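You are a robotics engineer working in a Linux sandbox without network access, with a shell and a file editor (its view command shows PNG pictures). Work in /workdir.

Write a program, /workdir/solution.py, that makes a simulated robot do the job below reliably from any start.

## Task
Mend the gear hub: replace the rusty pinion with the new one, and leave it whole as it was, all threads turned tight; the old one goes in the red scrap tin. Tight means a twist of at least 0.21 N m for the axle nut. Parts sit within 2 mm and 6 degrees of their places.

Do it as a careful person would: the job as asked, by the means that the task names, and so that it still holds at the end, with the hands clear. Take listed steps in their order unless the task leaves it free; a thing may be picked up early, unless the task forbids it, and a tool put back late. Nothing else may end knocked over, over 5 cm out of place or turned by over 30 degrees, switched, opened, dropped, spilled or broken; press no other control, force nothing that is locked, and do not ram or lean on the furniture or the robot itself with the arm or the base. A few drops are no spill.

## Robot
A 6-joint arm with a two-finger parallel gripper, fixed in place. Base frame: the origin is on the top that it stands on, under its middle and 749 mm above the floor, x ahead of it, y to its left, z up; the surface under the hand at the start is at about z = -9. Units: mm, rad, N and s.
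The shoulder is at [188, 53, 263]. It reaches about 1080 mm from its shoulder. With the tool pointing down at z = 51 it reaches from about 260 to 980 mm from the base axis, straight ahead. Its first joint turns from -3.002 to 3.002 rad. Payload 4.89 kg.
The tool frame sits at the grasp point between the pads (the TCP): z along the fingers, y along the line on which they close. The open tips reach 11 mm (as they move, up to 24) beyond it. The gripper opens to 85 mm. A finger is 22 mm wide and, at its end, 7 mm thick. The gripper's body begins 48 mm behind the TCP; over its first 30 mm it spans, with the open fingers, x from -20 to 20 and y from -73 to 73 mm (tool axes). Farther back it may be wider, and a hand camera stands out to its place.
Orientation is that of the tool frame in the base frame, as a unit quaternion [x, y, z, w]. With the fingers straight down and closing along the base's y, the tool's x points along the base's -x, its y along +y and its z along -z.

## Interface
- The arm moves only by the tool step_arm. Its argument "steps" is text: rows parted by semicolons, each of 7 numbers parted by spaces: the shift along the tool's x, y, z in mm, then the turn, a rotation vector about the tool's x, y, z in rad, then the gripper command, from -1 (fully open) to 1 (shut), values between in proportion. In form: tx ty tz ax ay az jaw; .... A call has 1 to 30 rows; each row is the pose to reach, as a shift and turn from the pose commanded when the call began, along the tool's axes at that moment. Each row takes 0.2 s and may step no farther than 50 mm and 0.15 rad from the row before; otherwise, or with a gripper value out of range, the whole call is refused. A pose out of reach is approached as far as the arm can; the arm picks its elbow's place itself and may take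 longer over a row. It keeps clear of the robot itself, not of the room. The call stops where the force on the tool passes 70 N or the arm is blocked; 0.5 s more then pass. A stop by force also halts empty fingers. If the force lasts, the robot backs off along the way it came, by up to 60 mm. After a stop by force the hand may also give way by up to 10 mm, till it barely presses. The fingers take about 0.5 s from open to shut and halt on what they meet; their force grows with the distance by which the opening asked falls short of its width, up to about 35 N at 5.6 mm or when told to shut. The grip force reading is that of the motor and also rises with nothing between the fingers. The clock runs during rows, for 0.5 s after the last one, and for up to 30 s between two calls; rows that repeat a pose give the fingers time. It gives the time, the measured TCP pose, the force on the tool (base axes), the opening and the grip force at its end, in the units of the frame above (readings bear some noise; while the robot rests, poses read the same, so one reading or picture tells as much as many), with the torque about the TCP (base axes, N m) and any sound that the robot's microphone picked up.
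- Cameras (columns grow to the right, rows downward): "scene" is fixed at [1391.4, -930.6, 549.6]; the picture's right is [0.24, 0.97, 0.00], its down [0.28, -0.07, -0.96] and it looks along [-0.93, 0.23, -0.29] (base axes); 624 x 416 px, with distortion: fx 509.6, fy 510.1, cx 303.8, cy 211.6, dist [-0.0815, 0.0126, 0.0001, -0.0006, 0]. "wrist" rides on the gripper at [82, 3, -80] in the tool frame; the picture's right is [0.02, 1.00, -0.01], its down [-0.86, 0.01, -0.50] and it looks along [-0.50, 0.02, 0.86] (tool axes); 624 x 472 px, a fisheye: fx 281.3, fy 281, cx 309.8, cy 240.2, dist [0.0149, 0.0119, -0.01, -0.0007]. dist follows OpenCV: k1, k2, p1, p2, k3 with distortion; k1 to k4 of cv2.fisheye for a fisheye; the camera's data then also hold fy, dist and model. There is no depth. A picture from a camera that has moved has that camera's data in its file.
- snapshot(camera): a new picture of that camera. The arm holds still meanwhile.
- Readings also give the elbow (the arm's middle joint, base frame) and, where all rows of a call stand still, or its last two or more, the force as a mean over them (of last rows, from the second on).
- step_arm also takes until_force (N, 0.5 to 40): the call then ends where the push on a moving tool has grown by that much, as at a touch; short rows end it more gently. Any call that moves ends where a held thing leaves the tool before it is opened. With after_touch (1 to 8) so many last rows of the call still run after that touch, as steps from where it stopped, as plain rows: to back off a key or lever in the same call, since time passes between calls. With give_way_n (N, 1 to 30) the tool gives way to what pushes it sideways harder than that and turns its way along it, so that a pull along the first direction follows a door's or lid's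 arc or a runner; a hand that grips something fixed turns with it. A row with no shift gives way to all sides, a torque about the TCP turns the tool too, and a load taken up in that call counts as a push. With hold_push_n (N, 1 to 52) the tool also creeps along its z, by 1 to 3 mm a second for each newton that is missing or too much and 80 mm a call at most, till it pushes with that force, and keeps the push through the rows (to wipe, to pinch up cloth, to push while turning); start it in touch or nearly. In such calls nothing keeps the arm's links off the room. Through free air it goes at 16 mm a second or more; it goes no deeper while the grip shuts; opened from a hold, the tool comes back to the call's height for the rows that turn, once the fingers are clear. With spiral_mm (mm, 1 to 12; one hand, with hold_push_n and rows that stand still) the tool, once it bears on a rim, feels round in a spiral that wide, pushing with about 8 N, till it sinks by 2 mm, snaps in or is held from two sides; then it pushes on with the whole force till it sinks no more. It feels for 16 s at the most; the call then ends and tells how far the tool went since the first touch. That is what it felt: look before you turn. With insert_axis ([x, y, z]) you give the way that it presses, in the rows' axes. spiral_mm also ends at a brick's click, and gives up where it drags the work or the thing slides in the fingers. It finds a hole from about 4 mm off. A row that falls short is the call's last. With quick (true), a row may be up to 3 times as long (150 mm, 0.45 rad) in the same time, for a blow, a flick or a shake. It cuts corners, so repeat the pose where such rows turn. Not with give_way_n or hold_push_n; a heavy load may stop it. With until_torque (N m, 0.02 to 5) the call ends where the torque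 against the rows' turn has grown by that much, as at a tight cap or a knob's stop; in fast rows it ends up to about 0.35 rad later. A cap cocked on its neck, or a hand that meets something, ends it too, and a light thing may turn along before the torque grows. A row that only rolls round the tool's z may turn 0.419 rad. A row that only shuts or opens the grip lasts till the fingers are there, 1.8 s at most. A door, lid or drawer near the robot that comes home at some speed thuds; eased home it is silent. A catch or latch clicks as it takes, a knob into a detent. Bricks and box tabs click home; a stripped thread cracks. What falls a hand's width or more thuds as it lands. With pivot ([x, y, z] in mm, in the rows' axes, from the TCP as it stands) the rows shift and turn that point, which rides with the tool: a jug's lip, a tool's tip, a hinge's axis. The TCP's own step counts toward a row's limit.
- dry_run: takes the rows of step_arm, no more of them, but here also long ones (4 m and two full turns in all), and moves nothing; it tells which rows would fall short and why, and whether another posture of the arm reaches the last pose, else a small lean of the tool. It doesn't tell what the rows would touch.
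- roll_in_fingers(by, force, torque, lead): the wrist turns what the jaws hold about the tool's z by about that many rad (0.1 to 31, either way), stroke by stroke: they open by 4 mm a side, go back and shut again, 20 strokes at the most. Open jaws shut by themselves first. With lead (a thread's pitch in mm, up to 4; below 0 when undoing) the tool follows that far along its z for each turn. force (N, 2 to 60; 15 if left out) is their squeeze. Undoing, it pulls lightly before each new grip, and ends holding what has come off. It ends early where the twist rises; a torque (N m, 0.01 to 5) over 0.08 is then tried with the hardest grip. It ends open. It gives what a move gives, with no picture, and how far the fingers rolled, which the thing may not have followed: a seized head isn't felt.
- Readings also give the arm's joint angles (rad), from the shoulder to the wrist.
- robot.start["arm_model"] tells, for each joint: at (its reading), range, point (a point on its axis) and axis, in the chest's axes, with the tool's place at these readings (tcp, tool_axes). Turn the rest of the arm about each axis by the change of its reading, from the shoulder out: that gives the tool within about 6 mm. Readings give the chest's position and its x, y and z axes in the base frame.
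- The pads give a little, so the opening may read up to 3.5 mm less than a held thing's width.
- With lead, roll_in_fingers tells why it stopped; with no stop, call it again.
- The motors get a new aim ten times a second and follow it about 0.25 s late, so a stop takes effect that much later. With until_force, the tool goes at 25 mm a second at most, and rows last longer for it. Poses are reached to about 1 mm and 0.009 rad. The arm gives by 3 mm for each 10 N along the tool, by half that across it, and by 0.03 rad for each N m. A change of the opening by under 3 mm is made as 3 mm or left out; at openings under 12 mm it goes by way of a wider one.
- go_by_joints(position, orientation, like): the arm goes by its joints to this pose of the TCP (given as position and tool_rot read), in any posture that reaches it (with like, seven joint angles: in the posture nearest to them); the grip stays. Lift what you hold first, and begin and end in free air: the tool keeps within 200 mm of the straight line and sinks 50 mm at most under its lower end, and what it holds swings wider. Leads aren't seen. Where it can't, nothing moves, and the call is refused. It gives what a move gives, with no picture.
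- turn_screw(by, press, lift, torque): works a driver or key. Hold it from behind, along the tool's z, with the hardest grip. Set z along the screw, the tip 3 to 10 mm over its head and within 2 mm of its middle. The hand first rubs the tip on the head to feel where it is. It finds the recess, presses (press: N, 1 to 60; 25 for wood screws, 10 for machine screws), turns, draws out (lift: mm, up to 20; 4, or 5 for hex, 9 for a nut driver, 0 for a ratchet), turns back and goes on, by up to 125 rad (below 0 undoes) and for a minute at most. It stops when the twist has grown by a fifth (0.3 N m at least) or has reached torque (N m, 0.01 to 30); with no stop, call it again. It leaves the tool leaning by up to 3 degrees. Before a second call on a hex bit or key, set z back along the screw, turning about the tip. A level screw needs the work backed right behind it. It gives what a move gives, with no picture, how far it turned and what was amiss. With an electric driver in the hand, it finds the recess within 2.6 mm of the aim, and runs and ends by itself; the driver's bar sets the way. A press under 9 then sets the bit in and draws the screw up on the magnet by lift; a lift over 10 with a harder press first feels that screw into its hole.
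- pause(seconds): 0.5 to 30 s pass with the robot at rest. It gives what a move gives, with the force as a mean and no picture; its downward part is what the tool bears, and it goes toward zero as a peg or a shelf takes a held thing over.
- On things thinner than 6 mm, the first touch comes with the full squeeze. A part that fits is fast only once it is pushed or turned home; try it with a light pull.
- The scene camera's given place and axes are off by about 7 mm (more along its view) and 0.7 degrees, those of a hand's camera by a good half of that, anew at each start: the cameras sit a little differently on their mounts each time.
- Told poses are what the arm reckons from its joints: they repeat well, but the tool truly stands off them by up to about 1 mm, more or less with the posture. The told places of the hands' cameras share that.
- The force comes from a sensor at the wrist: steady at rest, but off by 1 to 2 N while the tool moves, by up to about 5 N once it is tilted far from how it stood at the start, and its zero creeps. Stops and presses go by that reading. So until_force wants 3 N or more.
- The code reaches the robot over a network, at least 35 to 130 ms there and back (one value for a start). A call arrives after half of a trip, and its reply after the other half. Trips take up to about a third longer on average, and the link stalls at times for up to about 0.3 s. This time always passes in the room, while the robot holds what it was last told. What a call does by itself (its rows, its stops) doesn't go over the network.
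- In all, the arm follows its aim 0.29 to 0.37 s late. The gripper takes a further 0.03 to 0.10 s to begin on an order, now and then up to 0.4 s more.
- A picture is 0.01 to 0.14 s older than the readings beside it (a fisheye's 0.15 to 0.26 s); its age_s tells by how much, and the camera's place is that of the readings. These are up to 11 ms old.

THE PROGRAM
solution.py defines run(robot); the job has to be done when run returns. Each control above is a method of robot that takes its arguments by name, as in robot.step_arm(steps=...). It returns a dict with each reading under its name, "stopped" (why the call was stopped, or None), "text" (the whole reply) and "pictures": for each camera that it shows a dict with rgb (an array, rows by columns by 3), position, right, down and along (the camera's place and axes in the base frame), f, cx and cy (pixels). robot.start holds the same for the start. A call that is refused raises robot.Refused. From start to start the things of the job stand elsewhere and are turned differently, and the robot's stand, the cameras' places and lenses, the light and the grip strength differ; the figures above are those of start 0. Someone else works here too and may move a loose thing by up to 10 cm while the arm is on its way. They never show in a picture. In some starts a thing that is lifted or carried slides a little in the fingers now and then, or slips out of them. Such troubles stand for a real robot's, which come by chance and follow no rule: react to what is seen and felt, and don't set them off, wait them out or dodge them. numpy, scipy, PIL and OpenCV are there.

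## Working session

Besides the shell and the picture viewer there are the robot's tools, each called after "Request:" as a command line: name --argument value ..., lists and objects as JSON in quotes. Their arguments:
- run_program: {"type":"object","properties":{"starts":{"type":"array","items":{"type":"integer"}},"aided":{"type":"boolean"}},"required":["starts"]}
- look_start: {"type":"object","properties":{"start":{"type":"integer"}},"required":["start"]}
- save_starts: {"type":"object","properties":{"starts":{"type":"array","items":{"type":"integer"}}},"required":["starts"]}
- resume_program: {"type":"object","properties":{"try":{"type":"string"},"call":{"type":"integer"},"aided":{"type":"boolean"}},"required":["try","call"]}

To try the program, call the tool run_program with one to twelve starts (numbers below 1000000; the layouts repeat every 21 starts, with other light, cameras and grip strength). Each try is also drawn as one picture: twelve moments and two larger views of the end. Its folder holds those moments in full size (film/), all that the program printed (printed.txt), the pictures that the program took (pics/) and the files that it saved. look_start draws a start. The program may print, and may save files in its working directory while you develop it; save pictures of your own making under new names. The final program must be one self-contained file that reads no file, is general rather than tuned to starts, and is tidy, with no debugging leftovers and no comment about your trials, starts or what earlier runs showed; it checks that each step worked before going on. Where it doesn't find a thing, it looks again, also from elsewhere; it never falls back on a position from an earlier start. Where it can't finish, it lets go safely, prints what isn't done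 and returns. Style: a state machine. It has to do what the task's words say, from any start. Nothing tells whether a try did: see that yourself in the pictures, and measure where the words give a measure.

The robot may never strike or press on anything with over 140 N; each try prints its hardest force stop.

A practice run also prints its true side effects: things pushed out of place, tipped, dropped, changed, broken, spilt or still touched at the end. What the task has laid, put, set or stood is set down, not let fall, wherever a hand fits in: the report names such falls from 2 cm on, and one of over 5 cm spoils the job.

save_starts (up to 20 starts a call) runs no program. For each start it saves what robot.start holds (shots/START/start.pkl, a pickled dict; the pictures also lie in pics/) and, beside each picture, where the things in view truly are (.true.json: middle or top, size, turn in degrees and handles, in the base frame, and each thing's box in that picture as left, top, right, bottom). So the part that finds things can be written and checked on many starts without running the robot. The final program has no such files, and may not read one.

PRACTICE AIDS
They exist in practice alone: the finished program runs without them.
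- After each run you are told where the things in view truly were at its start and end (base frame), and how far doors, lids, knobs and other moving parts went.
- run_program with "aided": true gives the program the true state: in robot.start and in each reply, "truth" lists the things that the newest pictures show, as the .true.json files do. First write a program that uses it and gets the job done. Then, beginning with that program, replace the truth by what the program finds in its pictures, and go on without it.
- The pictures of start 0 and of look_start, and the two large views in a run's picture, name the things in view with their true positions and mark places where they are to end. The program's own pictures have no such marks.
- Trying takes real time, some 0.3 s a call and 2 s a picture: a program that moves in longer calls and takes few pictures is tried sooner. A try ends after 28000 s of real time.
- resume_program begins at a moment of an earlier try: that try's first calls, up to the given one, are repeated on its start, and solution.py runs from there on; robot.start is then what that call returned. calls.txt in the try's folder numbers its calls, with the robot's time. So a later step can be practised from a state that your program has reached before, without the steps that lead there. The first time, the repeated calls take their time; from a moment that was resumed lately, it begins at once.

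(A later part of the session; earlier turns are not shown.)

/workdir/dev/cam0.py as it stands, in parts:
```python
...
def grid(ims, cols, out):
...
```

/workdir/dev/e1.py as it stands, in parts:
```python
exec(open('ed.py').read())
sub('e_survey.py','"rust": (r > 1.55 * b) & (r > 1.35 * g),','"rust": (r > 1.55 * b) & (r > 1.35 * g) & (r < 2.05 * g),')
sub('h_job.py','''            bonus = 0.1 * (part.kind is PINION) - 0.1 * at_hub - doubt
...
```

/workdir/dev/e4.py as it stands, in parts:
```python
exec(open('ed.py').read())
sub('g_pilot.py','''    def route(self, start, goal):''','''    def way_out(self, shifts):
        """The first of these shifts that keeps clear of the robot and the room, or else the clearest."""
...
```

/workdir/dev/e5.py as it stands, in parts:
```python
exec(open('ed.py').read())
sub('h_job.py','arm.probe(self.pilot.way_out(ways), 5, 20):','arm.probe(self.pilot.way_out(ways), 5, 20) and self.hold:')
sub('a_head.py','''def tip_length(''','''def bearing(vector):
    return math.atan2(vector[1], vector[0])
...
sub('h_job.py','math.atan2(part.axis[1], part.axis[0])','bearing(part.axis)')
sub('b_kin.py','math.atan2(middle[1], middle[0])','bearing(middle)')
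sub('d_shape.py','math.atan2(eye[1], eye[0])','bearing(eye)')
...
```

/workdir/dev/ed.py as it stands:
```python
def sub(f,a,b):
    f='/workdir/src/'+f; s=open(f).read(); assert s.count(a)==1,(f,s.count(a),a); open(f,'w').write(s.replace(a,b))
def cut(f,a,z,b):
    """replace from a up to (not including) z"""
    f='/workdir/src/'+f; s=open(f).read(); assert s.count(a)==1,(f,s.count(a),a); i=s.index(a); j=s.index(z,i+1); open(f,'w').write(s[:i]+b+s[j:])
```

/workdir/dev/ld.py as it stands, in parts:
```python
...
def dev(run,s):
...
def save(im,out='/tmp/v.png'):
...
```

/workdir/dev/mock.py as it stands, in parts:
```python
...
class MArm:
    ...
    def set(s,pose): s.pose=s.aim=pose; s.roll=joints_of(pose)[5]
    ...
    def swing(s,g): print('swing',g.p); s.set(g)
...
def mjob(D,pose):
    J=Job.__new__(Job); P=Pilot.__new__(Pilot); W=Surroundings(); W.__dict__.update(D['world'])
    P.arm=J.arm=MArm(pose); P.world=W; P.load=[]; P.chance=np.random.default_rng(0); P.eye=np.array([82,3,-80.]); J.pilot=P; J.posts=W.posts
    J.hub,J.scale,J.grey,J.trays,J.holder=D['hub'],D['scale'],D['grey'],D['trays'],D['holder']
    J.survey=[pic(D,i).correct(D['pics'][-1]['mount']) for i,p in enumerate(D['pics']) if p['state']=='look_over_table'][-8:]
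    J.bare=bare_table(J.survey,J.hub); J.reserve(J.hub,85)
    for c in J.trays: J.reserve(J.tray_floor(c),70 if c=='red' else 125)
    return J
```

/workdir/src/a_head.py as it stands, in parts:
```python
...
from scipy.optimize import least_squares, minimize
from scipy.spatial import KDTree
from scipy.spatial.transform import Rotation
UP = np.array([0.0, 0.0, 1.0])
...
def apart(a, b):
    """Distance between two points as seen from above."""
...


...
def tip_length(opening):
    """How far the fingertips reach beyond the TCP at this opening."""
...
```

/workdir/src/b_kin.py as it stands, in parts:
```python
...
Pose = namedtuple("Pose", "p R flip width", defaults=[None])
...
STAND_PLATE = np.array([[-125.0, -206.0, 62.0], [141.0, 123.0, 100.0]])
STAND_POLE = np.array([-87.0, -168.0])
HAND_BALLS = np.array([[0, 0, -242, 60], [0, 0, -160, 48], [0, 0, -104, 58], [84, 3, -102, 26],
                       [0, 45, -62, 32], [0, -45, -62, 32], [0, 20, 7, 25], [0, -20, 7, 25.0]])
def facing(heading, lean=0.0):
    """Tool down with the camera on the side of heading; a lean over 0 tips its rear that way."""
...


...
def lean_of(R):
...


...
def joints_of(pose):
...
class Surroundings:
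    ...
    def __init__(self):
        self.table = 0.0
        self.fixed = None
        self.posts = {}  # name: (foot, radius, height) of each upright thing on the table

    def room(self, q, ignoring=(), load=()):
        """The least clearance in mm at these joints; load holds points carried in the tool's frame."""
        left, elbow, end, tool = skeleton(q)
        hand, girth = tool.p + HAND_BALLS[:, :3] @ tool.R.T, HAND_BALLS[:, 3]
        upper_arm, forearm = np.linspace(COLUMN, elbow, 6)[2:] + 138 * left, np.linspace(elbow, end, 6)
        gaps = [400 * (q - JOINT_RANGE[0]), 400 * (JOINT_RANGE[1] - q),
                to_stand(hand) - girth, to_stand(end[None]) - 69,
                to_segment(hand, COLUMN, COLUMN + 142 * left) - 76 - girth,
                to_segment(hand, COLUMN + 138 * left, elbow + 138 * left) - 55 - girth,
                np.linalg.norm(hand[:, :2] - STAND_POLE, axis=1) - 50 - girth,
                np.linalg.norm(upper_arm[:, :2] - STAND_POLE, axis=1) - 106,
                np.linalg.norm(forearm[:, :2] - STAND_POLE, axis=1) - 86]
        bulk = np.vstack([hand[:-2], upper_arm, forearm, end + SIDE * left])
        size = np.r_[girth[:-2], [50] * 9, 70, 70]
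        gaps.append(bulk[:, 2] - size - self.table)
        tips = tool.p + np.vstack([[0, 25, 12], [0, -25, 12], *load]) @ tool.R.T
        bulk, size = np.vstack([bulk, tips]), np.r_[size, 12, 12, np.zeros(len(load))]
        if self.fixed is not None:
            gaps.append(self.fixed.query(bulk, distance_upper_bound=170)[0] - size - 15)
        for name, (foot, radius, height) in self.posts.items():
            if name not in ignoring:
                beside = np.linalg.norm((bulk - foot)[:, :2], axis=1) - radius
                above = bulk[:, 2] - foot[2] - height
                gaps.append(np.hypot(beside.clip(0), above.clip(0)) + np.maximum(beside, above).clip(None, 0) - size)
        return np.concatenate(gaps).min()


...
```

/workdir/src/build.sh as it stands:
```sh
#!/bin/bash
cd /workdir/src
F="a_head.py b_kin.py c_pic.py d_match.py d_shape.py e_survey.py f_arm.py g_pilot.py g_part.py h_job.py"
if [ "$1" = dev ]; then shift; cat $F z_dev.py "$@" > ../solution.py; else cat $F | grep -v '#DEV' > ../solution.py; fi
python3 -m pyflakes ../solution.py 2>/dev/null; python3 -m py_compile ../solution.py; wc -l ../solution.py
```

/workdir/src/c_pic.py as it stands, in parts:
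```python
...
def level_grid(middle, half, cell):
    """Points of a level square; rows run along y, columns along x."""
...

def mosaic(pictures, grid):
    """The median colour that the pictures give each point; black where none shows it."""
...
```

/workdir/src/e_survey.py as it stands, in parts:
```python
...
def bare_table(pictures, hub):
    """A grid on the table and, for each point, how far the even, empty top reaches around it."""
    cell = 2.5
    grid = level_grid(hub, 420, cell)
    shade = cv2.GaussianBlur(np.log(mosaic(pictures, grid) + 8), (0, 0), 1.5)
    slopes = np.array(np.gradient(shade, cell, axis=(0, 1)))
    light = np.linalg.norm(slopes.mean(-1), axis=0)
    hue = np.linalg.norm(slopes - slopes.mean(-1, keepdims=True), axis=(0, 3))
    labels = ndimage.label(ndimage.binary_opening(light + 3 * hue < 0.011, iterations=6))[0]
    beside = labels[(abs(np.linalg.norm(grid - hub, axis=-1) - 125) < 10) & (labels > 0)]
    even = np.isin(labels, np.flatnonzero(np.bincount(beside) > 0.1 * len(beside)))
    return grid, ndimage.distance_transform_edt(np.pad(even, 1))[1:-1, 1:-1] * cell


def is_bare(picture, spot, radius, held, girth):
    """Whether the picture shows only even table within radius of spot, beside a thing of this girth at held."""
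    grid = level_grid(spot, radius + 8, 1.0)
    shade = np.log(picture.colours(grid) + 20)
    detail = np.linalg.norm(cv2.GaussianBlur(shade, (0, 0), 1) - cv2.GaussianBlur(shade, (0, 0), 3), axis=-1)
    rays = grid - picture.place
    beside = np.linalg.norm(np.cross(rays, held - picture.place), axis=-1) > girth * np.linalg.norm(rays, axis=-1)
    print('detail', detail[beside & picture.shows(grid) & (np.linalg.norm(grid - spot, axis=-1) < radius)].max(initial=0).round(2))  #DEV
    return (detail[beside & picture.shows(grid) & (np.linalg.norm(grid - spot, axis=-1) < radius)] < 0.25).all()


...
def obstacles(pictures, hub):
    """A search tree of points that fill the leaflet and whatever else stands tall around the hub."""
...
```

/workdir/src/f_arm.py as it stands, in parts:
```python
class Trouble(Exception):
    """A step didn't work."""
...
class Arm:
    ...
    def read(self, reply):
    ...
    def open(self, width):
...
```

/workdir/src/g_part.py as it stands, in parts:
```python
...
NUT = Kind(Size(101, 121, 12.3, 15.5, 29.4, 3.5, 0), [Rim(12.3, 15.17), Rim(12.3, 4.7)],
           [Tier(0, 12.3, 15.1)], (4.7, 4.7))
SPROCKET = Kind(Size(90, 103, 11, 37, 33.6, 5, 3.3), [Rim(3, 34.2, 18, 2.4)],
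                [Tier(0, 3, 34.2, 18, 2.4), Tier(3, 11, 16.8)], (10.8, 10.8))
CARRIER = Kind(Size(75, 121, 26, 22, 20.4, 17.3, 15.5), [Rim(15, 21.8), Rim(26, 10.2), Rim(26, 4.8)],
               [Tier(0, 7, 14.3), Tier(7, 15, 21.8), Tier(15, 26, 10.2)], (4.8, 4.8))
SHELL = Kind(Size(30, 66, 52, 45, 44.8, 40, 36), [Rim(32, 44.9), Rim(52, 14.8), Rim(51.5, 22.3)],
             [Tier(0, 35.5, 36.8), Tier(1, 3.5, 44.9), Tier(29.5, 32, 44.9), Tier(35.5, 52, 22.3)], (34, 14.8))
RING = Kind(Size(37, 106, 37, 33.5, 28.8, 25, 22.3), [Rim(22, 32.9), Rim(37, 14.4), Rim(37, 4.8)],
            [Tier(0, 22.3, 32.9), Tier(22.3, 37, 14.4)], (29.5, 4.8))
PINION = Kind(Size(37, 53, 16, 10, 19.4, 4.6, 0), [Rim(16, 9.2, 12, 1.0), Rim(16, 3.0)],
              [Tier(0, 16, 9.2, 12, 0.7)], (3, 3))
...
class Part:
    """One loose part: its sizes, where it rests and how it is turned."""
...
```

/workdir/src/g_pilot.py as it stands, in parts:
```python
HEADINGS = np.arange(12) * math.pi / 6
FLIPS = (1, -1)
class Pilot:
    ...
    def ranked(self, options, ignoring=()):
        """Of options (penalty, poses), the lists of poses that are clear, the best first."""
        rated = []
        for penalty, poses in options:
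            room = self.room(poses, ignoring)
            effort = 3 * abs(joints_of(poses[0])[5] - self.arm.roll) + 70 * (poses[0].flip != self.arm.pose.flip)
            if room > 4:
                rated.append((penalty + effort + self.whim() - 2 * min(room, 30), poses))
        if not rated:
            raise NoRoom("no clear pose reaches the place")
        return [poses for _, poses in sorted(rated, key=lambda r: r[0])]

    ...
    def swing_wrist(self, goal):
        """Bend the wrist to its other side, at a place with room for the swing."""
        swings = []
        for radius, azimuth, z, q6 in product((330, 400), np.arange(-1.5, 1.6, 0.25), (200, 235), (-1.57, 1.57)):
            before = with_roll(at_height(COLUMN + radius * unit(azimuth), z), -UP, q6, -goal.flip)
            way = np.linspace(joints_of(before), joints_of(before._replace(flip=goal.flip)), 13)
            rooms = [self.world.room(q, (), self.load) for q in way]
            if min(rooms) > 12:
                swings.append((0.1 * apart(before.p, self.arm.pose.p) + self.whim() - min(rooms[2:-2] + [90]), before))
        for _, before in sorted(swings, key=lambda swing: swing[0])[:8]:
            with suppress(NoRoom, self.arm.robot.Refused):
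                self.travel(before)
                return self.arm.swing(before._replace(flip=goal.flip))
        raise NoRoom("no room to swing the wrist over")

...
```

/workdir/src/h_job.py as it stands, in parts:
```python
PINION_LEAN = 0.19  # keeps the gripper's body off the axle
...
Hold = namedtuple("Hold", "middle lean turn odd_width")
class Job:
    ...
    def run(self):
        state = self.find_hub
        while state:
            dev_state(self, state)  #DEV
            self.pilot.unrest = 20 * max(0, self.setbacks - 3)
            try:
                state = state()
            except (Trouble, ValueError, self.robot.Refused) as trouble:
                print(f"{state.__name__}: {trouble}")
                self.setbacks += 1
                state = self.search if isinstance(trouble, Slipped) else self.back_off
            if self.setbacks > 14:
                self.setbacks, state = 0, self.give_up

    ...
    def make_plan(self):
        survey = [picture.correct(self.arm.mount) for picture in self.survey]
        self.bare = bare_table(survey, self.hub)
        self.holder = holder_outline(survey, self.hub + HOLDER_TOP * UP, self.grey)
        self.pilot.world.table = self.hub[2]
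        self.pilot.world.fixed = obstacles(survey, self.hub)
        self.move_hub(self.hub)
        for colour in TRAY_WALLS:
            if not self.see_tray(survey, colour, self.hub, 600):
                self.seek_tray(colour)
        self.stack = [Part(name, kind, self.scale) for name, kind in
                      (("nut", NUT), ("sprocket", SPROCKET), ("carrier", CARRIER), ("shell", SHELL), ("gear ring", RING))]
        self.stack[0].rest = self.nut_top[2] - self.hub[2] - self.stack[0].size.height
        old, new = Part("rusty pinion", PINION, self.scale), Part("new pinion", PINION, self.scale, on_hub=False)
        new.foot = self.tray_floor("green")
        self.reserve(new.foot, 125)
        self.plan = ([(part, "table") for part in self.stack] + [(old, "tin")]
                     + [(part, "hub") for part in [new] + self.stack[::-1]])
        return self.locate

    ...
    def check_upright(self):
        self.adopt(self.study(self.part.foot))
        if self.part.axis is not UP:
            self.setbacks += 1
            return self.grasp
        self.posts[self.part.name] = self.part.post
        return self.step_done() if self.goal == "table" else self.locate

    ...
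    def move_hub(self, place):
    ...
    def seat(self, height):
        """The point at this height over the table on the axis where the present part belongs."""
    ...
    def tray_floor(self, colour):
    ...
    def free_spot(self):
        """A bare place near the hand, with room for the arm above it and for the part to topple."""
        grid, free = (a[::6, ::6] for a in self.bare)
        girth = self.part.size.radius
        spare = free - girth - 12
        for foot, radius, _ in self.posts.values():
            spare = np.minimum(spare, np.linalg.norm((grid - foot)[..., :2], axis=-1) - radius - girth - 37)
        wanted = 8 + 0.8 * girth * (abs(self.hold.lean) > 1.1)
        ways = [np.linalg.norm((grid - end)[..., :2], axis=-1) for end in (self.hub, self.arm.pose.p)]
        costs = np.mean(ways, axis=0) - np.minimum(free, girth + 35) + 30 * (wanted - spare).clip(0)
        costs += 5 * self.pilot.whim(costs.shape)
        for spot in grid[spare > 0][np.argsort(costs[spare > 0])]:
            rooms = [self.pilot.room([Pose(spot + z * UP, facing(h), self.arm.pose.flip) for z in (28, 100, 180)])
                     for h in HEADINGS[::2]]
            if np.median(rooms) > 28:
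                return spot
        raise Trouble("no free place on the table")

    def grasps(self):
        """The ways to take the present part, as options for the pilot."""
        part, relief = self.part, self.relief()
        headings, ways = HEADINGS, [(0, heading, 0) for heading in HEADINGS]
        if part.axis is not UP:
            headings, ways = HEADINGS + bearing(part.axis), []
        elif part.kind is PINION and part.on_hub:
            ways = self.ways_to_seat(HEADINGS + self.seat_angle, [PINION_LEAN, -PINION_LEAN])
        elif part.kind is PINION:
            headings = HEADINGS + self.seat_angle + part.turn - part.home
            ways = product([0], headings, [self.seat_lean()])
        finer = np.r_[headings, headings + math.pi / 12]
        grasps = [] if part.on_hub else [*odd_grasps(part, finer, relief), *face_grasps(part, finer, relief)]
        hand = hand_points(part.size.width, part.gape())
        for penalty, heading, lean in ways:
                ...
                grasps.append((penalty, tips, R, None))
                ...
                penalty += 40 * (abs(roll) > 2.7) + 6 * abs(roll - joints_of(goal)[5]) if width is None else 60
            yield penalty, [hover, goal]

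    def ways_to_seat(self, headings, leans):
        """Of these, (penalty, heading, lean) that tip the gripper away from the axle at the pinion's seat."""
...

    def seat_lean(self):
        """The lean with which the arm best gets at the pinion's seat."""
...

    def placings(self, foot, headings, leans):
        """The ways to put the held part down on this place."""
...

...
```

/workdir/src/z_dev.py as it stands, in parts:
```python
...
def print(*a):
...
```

```bash
cd /workdir/dev && cat > e6.py <<'E'
exec(open('ed.py').read())
sub('g_pilot.py','''            room = self.room(poses, ignoring)
            effort = 3 * abs(joints_of(poses[0])[5] - self.arm.roll) + 70 * (poses[0].flip != self.arm.pose.flip)
            if room > 4:
''','''            swings = poses[0].flip != self.arm.pose.flip
            room = 0 if swings and len(self.load) else self.room(poses, ignoring)
            if room > 4:
                effort = 3 * abs(joints_of(poses[0])[5] - self.arm.roll) + 70 * swings + 40 * (room < 7)
''')
sub('g_pilot.py','key=lambda swing: swing[0])[:8]:','key=lambda swing: swing[0])[:3]:')
sub('g_pilot.py','"""Bend the wrist to its other side, at a place with room for the swing."""','"""With an empty hand, bend the wrist to its other side, at a place with room for the swing."""')
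sub('g_pilot.py','rooms = [self.world.room(q, (), self.load) for q in way]','rooms = [self.world.room(q) for q in way]')
cut('h_job.py','    def seat_lean(self):','    def placings(self','''    def arrival(self):
        """The lean with which the present part best reaches its goal, and the flips that allow it."""
        part = self.part
        place, ways = self.seat(part.size.seat), product([0], HEADINGS, [0])
        if self.goal == "tin":
            place, ways = self.tray_floor("red"), product([0], HEADINGS, [-PINION_LEAN])
        elif part.kind is PINION:
            ways = self.ways_to_seat(HEADINGS + self.seat_angle, [PINION_LEAN, -PINION_LEAN])
        place = place + (part.size.tips + tip_length(part.size.width)) * UP
        ends = self.pilot.ranked([(penalty, [Pose(place, facing(heading, lean), flip)])
                                  for (penalty, heading, lean), flip in product(ways, FLIPS)], ["hub"])
        lean = lean_of(ends[0][0].R)
        return lean, {end.flip for end, in ends if abs(lean_of(end.R) - lean) < 0.01}

''')
sub('h_job.py','''        headings, ways = HEADINGS, [(0, heading, 0) for heading in HEADINGS]
''','''        headings, ways = HEADINGS, [(0, heading, 0) for heading in HEADINGS]
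        goal_lean, goal_flips = PINION_LEAN, FLIPS
        with suppress(NoRoom):
            goal_lean, goal_flips = self.arrival()
''')
sub('h_job.py','[self.seat_lean()]','[goal_lean]')
sub('h_job.py','''            yield penalty, [hover, goal]

    def ways_to_seat''','''            yield penalty + 400 * (flip not in goal_flips and not width), [hover, goal]

    def ways_to_seat''')
sub('h_job.py','''        if self.part.axis is not UP:
            self.setbacks += 1
            return self.grasp
''','''        self.setbacks += 1
        if self.part.axis is not UP:
            return self.grasp
''')
# the unknown beyond the table
sub('a_head.py','import KDTree','import ConvexHull, KDTree')
sub('b_kin.py','''        self.fixed = None
''','''        self.fixed = self.rim = None
''')
sub('b_kin.py','''        for name, (foot, radius, height) in self.posts.items():
''','''        if self.rim is not None:  # a counter may stand beyond the table's rim
            inside = -(bulk[:, :2] @ self.rim[:, :2].T + self.rim[:, 2]).max(1)
            gaps.append((np.hypot(inside.clip(0), (bulk[:, 2] - self.table - COUNTER).clip(0)) - size).clip(6))
        for name, (foot, radius, height) in self.posts.items():
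''')
sub('b_kin.py','HAND_BALLS = np','COUNTER = 170.0\nHAND_BALLS = np')
sub('e_survey.py','''def is_bare(picture''','''def table_rim(points):
    """The sides of the outline round these points and the robot's plate, as lines with outward normals."""
    plate = list(product(*(STAND_PLATE[:, :2] + [[-60], [60]]).T))
    return ConvexHull(np.vstack([points[:, :2], plate])).equations


def is_bare(picture''')
sub('e_survey.py','level_grid(hub, 420, cell)','level_grid(hub, 520, cell)')
sub('h_job.py','''        self.pilot.world.fixed = obstacles(survey, self.hub)
''','''        self.pilot.world.rim = table_rim(self.bare[0][self.bare[1] > 0])
        self.pilot.world.fixed = obstacles(survey, self.hub)
''')
E
python3 e6.py; sed -i 's/J.bare=bare_table(J.survey,J.hub);/J.bare=bare_table(J.survey,J.hub); P.unrest=0; W.rim=table_rim(J.bare[0][J.bare[1]>0]);/' mock.py
cat > t18.py <<'E'
exec(open('mock.py').read())
L=[(25,105),(25,106),(25,107),(25,108),(25,109),(25,110),(20,6),(25,112),(25,113),(25,114),(25,115),(25,116),(23,33),(21,13),(22,35),(24,16),(24,17),(24,18),(21,19),(24,32)]
ims=[]
for run,s in L:
    D=dev(run,s); J=mjob(D,Pose(*D['pics'][-1]['hand']))
    g=level_grid(J.hub,620,5); im=mosaic(J.survey,g); im*=120/D['grey'].mean()
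    ins=-(g[...,:2]@J.pilot.world.rim[:,:2].T+J.pilot.world.rim[:,2]).max(-1)
    im[abs(ins)<3]=(255,255,0)
    if J.pilot.world.fixed is not None:
      for p in J.pilot.world.fixed.data:
        u,v=((p[:2]-g[0,0,:2])/5).round().astype(int)
        if 0<=u<len(g) and 0<=v<len(g): im[v,u]=(255,0,255)
    J.posts.clear(); J.move_hub(J.hub); J.arm.set(Pose(J.hub+180*UP,facing(0),1)); out=[]
    for n,k in (('n',NUT),('s',SPROCKET),('c',CARRIER),('h',SHELL),('r',RING),('p',PINION)):
        part=Part(n,k,J.scale); J.plan=[(part,'table')]; J.hold=Hold(0,0,0,None)
        try:
            part.foot=J.free_spot(); J.posts[n]=part.post; out.append(round(apart(part.foot,J.hub)))
            cv2.circle(im,tuple(((part.foot[:2]-g[0,0,:2])/5).round().astype(int).tolist()),int(part.size.radius/5),(0,255,255),1)
        except Trouble: out.append(None)
    print(s,out,end='; '); cv2.putText(im,str(s),(2,12),0,.45,(255,255,255)); ims.append(im)
save(np.vstack([np.hstack(ims[k:k+5]) for k in range(0,20,5)]))
E
python3 t18.py
```

```text
105 [156, 190, 221, 275, 286, 272]; 106 [145, 167, 155, 221, 221, 172]; 107 [150, 186, 168, 265, 263, 220]; 108 [156, 175, 239, 349, 335, 153]; 109 [145, 154, 146, 194, 204, 149]; 110 [143, 177, 185, 240, 277, 258]; 6 [150, 190, 294, 370, 296, 197]; 112 [142, 159, 147, 174, 205, 143]; 113 [141, 173, 143, 176, 251, 145]; 114 [159, 181, 188, 303, 286, 262]; 115 [143, 174, 175, 283, 227, 143]; 116 [150, 186, 152, 260, 269, 221]; 33 [146, 167, 148, 231, 231, 175]; 13 [156, 174, 157, 260, 211, 239]; 35 [143, 153, 146, 175, 202, 204]; 16 [149, 170, 160, 211, 246, 224]; 17 [142, 160, 155, 191, 224, 161]; 18 [157, 176, 170, 221, 248, 150]; 19 [157, 176, 182, 269, 295, 291]; 32 [150, 192, 152, 260, 286, 221]; 
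```

View /tmp/v.png

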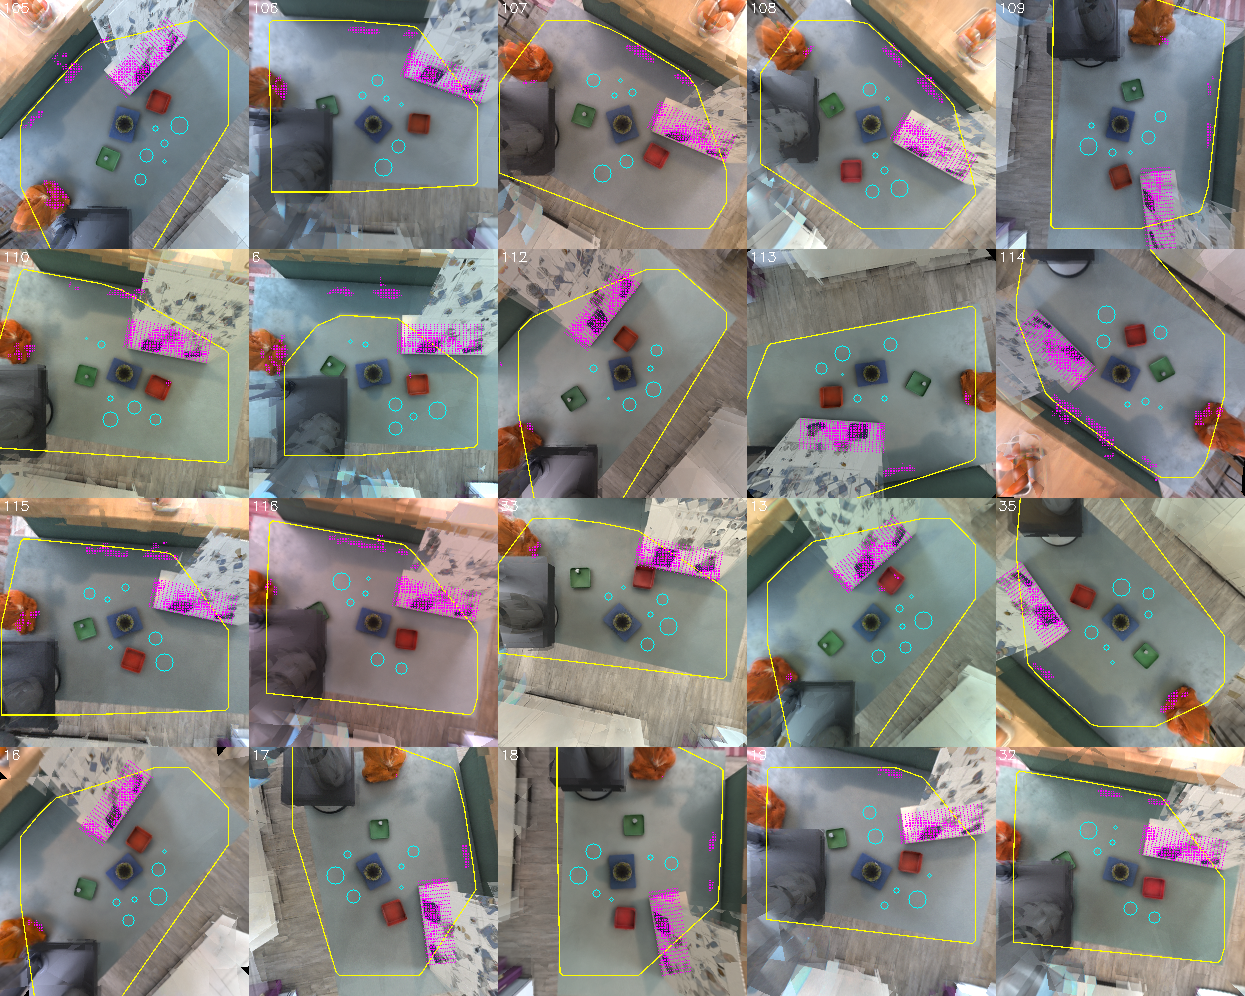

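```bash
cd /workdir/dev && cat > e7.py <<'E'
exec(open('ed.py').read())
sub('b_kin.py','COUNTER = 170.0\n','COUNTER, OVERHANG = 165.0, 55.0\n')
sub('b_kin.py','self.rim[:, 2]).max(1)\n','self.rim[:, 2]).max(1) - OVERHANG\n')
sub('e_survey.py','[[-60], [60]]','[[-OVERHANG], [OVERHANG]]')
cut('h_job.py','        for spot in grid[spare > 0][np.argsort','        raise Trouble("no free place','''        for least, spot in product((28, 5), grid[spare > 0][np.argsort(costs[spare > 0])]):
            rooms = [self.pilot.room([Pose(spot + z * UP, facing(h), self.arm.pose.flip) for z in (28, 100, 180)])
                     for h in HEADINGS[::2]]
            if np.median(rooms) > least:
                return spot
''')
E
python3 e7.py; time python3 t18.py; cd ../src; ./build.sh dev
```

```text
105 [156, 190, 221, 275, 286, 284]; 106 [145, 167, 155, 236, 262, 172]; 107 [150, 186, 168, 265, 263, 220]; 108 [156, 175, 239, 349, 335, 153]; 109 [145, 154, 146, 194, 204, 149]; 110 [143, 177, 185, 240, 277, 258]; 6 [145, 242, 284, 376, 146, 135]; 112 [142, 159, 147, 226, 212, 161]; 113 [141, 180, 143, 310, 172, 211]; 114 [159, 181, 188, 303, 286, 262]; 115 [143, 174, 175, 283, 227, 143]; 116 [150, 186, 152, 260, 269, 221]; 33 [146, 182, 148, 255, 236, 280]; 13 [156, 174, 157, 266, 322, 177]; 35 [143, 153, 146, 175, 202, 204]; 16 [149, 170, 160, 260, 257, 167]; 17 [142, 160, 155, 231, 233, 146]; 18 [157, 176, 170, 271, 259, 150]; 19 [157, 176, 235, 310, 324, 329]; 32 [150, 192, 152, 260, 286, 221]; 1881 ../solution.py
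real	0m37.634s
user	0m37.585s
sys	0m0.540s
```

```bash
cd /workdir/src && ls -la && wc -l *.py && cat build.sh && ./build.sh dev && wc -l ../solution.py
```

```text
total 132
drwxr-xr-x 2 agent agent  4096 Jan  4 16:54 .
drwxr-xr-x 9 agent agent  4096 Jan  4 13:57 ..
-rw-r--r-- 1 agent agent  1563 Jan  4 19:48 a_head.py
-rw-r--r-- 1 agent agent  7061 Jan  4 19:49 b_kin.py
-rwxr-xr-x 1 agent agent   360 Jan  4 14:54 build.sh
-rw-r--r-- 1 agent agent  3207 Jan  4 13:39 c_pic.py
-rw-r--r-- 1 agent agent  5348 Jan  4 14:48 d_match.py
-rw-r--r-- 1 agent agent  7477 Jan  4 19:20 d_shape.py
-rw-r--r-- 1 agent agent  9188 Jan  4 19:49 e_survey.py
-rw-r--r-- 1 agent agent  4501 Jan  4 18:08 f_arm.py
-rw-r--r-- 1 agent agent  7545 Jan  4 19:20 g_part.py
-rw-r--r-- 1 agent agent  6665 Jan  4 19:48 g_pilot.py
-rw-r--r-- 1 agent agent 37665 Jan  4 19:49 h_job.py
-rw-r--r-- 1 agent agent   743 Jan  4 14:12 y_cheat.py
-rw-r--r-- 1 agent agent  1237 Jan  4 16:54 y_drop.py
-rw-r--r-- 1 agent agent  3464 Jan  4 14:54 z_dev.py
   53 a_head.py
  155 b_kin.py
   69 c_pic.py
  110 d_match.py
  126 d_shape.py
  172 e_survey.py
  114 f_arm.py
  144 g_part.py
  123 g_pilot.py
  770 h_job.py
   17 y_cheat.py
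   23 y_drop.py
   45 z_dev.py
 1921 total
#!/bin/bash
cd /workdir/src
F="a_head.py b_kin.py c_pic.py d_match.py d_shape.py e_survey.py f_arm.py g_pilot.py g_part.py h_job.py"
if [ "$1" = dev ]; then shift; cat $F z_dev.py "$@" > ../solution.py; else cat $F | grep -v '#DEV' > ../solution.py; fi
python3 -m pyflakes ../solution.py 2>/dev/null; python3 -m py_compile ../solution.py; wc -l ../solution.py
1881 ../solution.py
1881 ../solution.py
```

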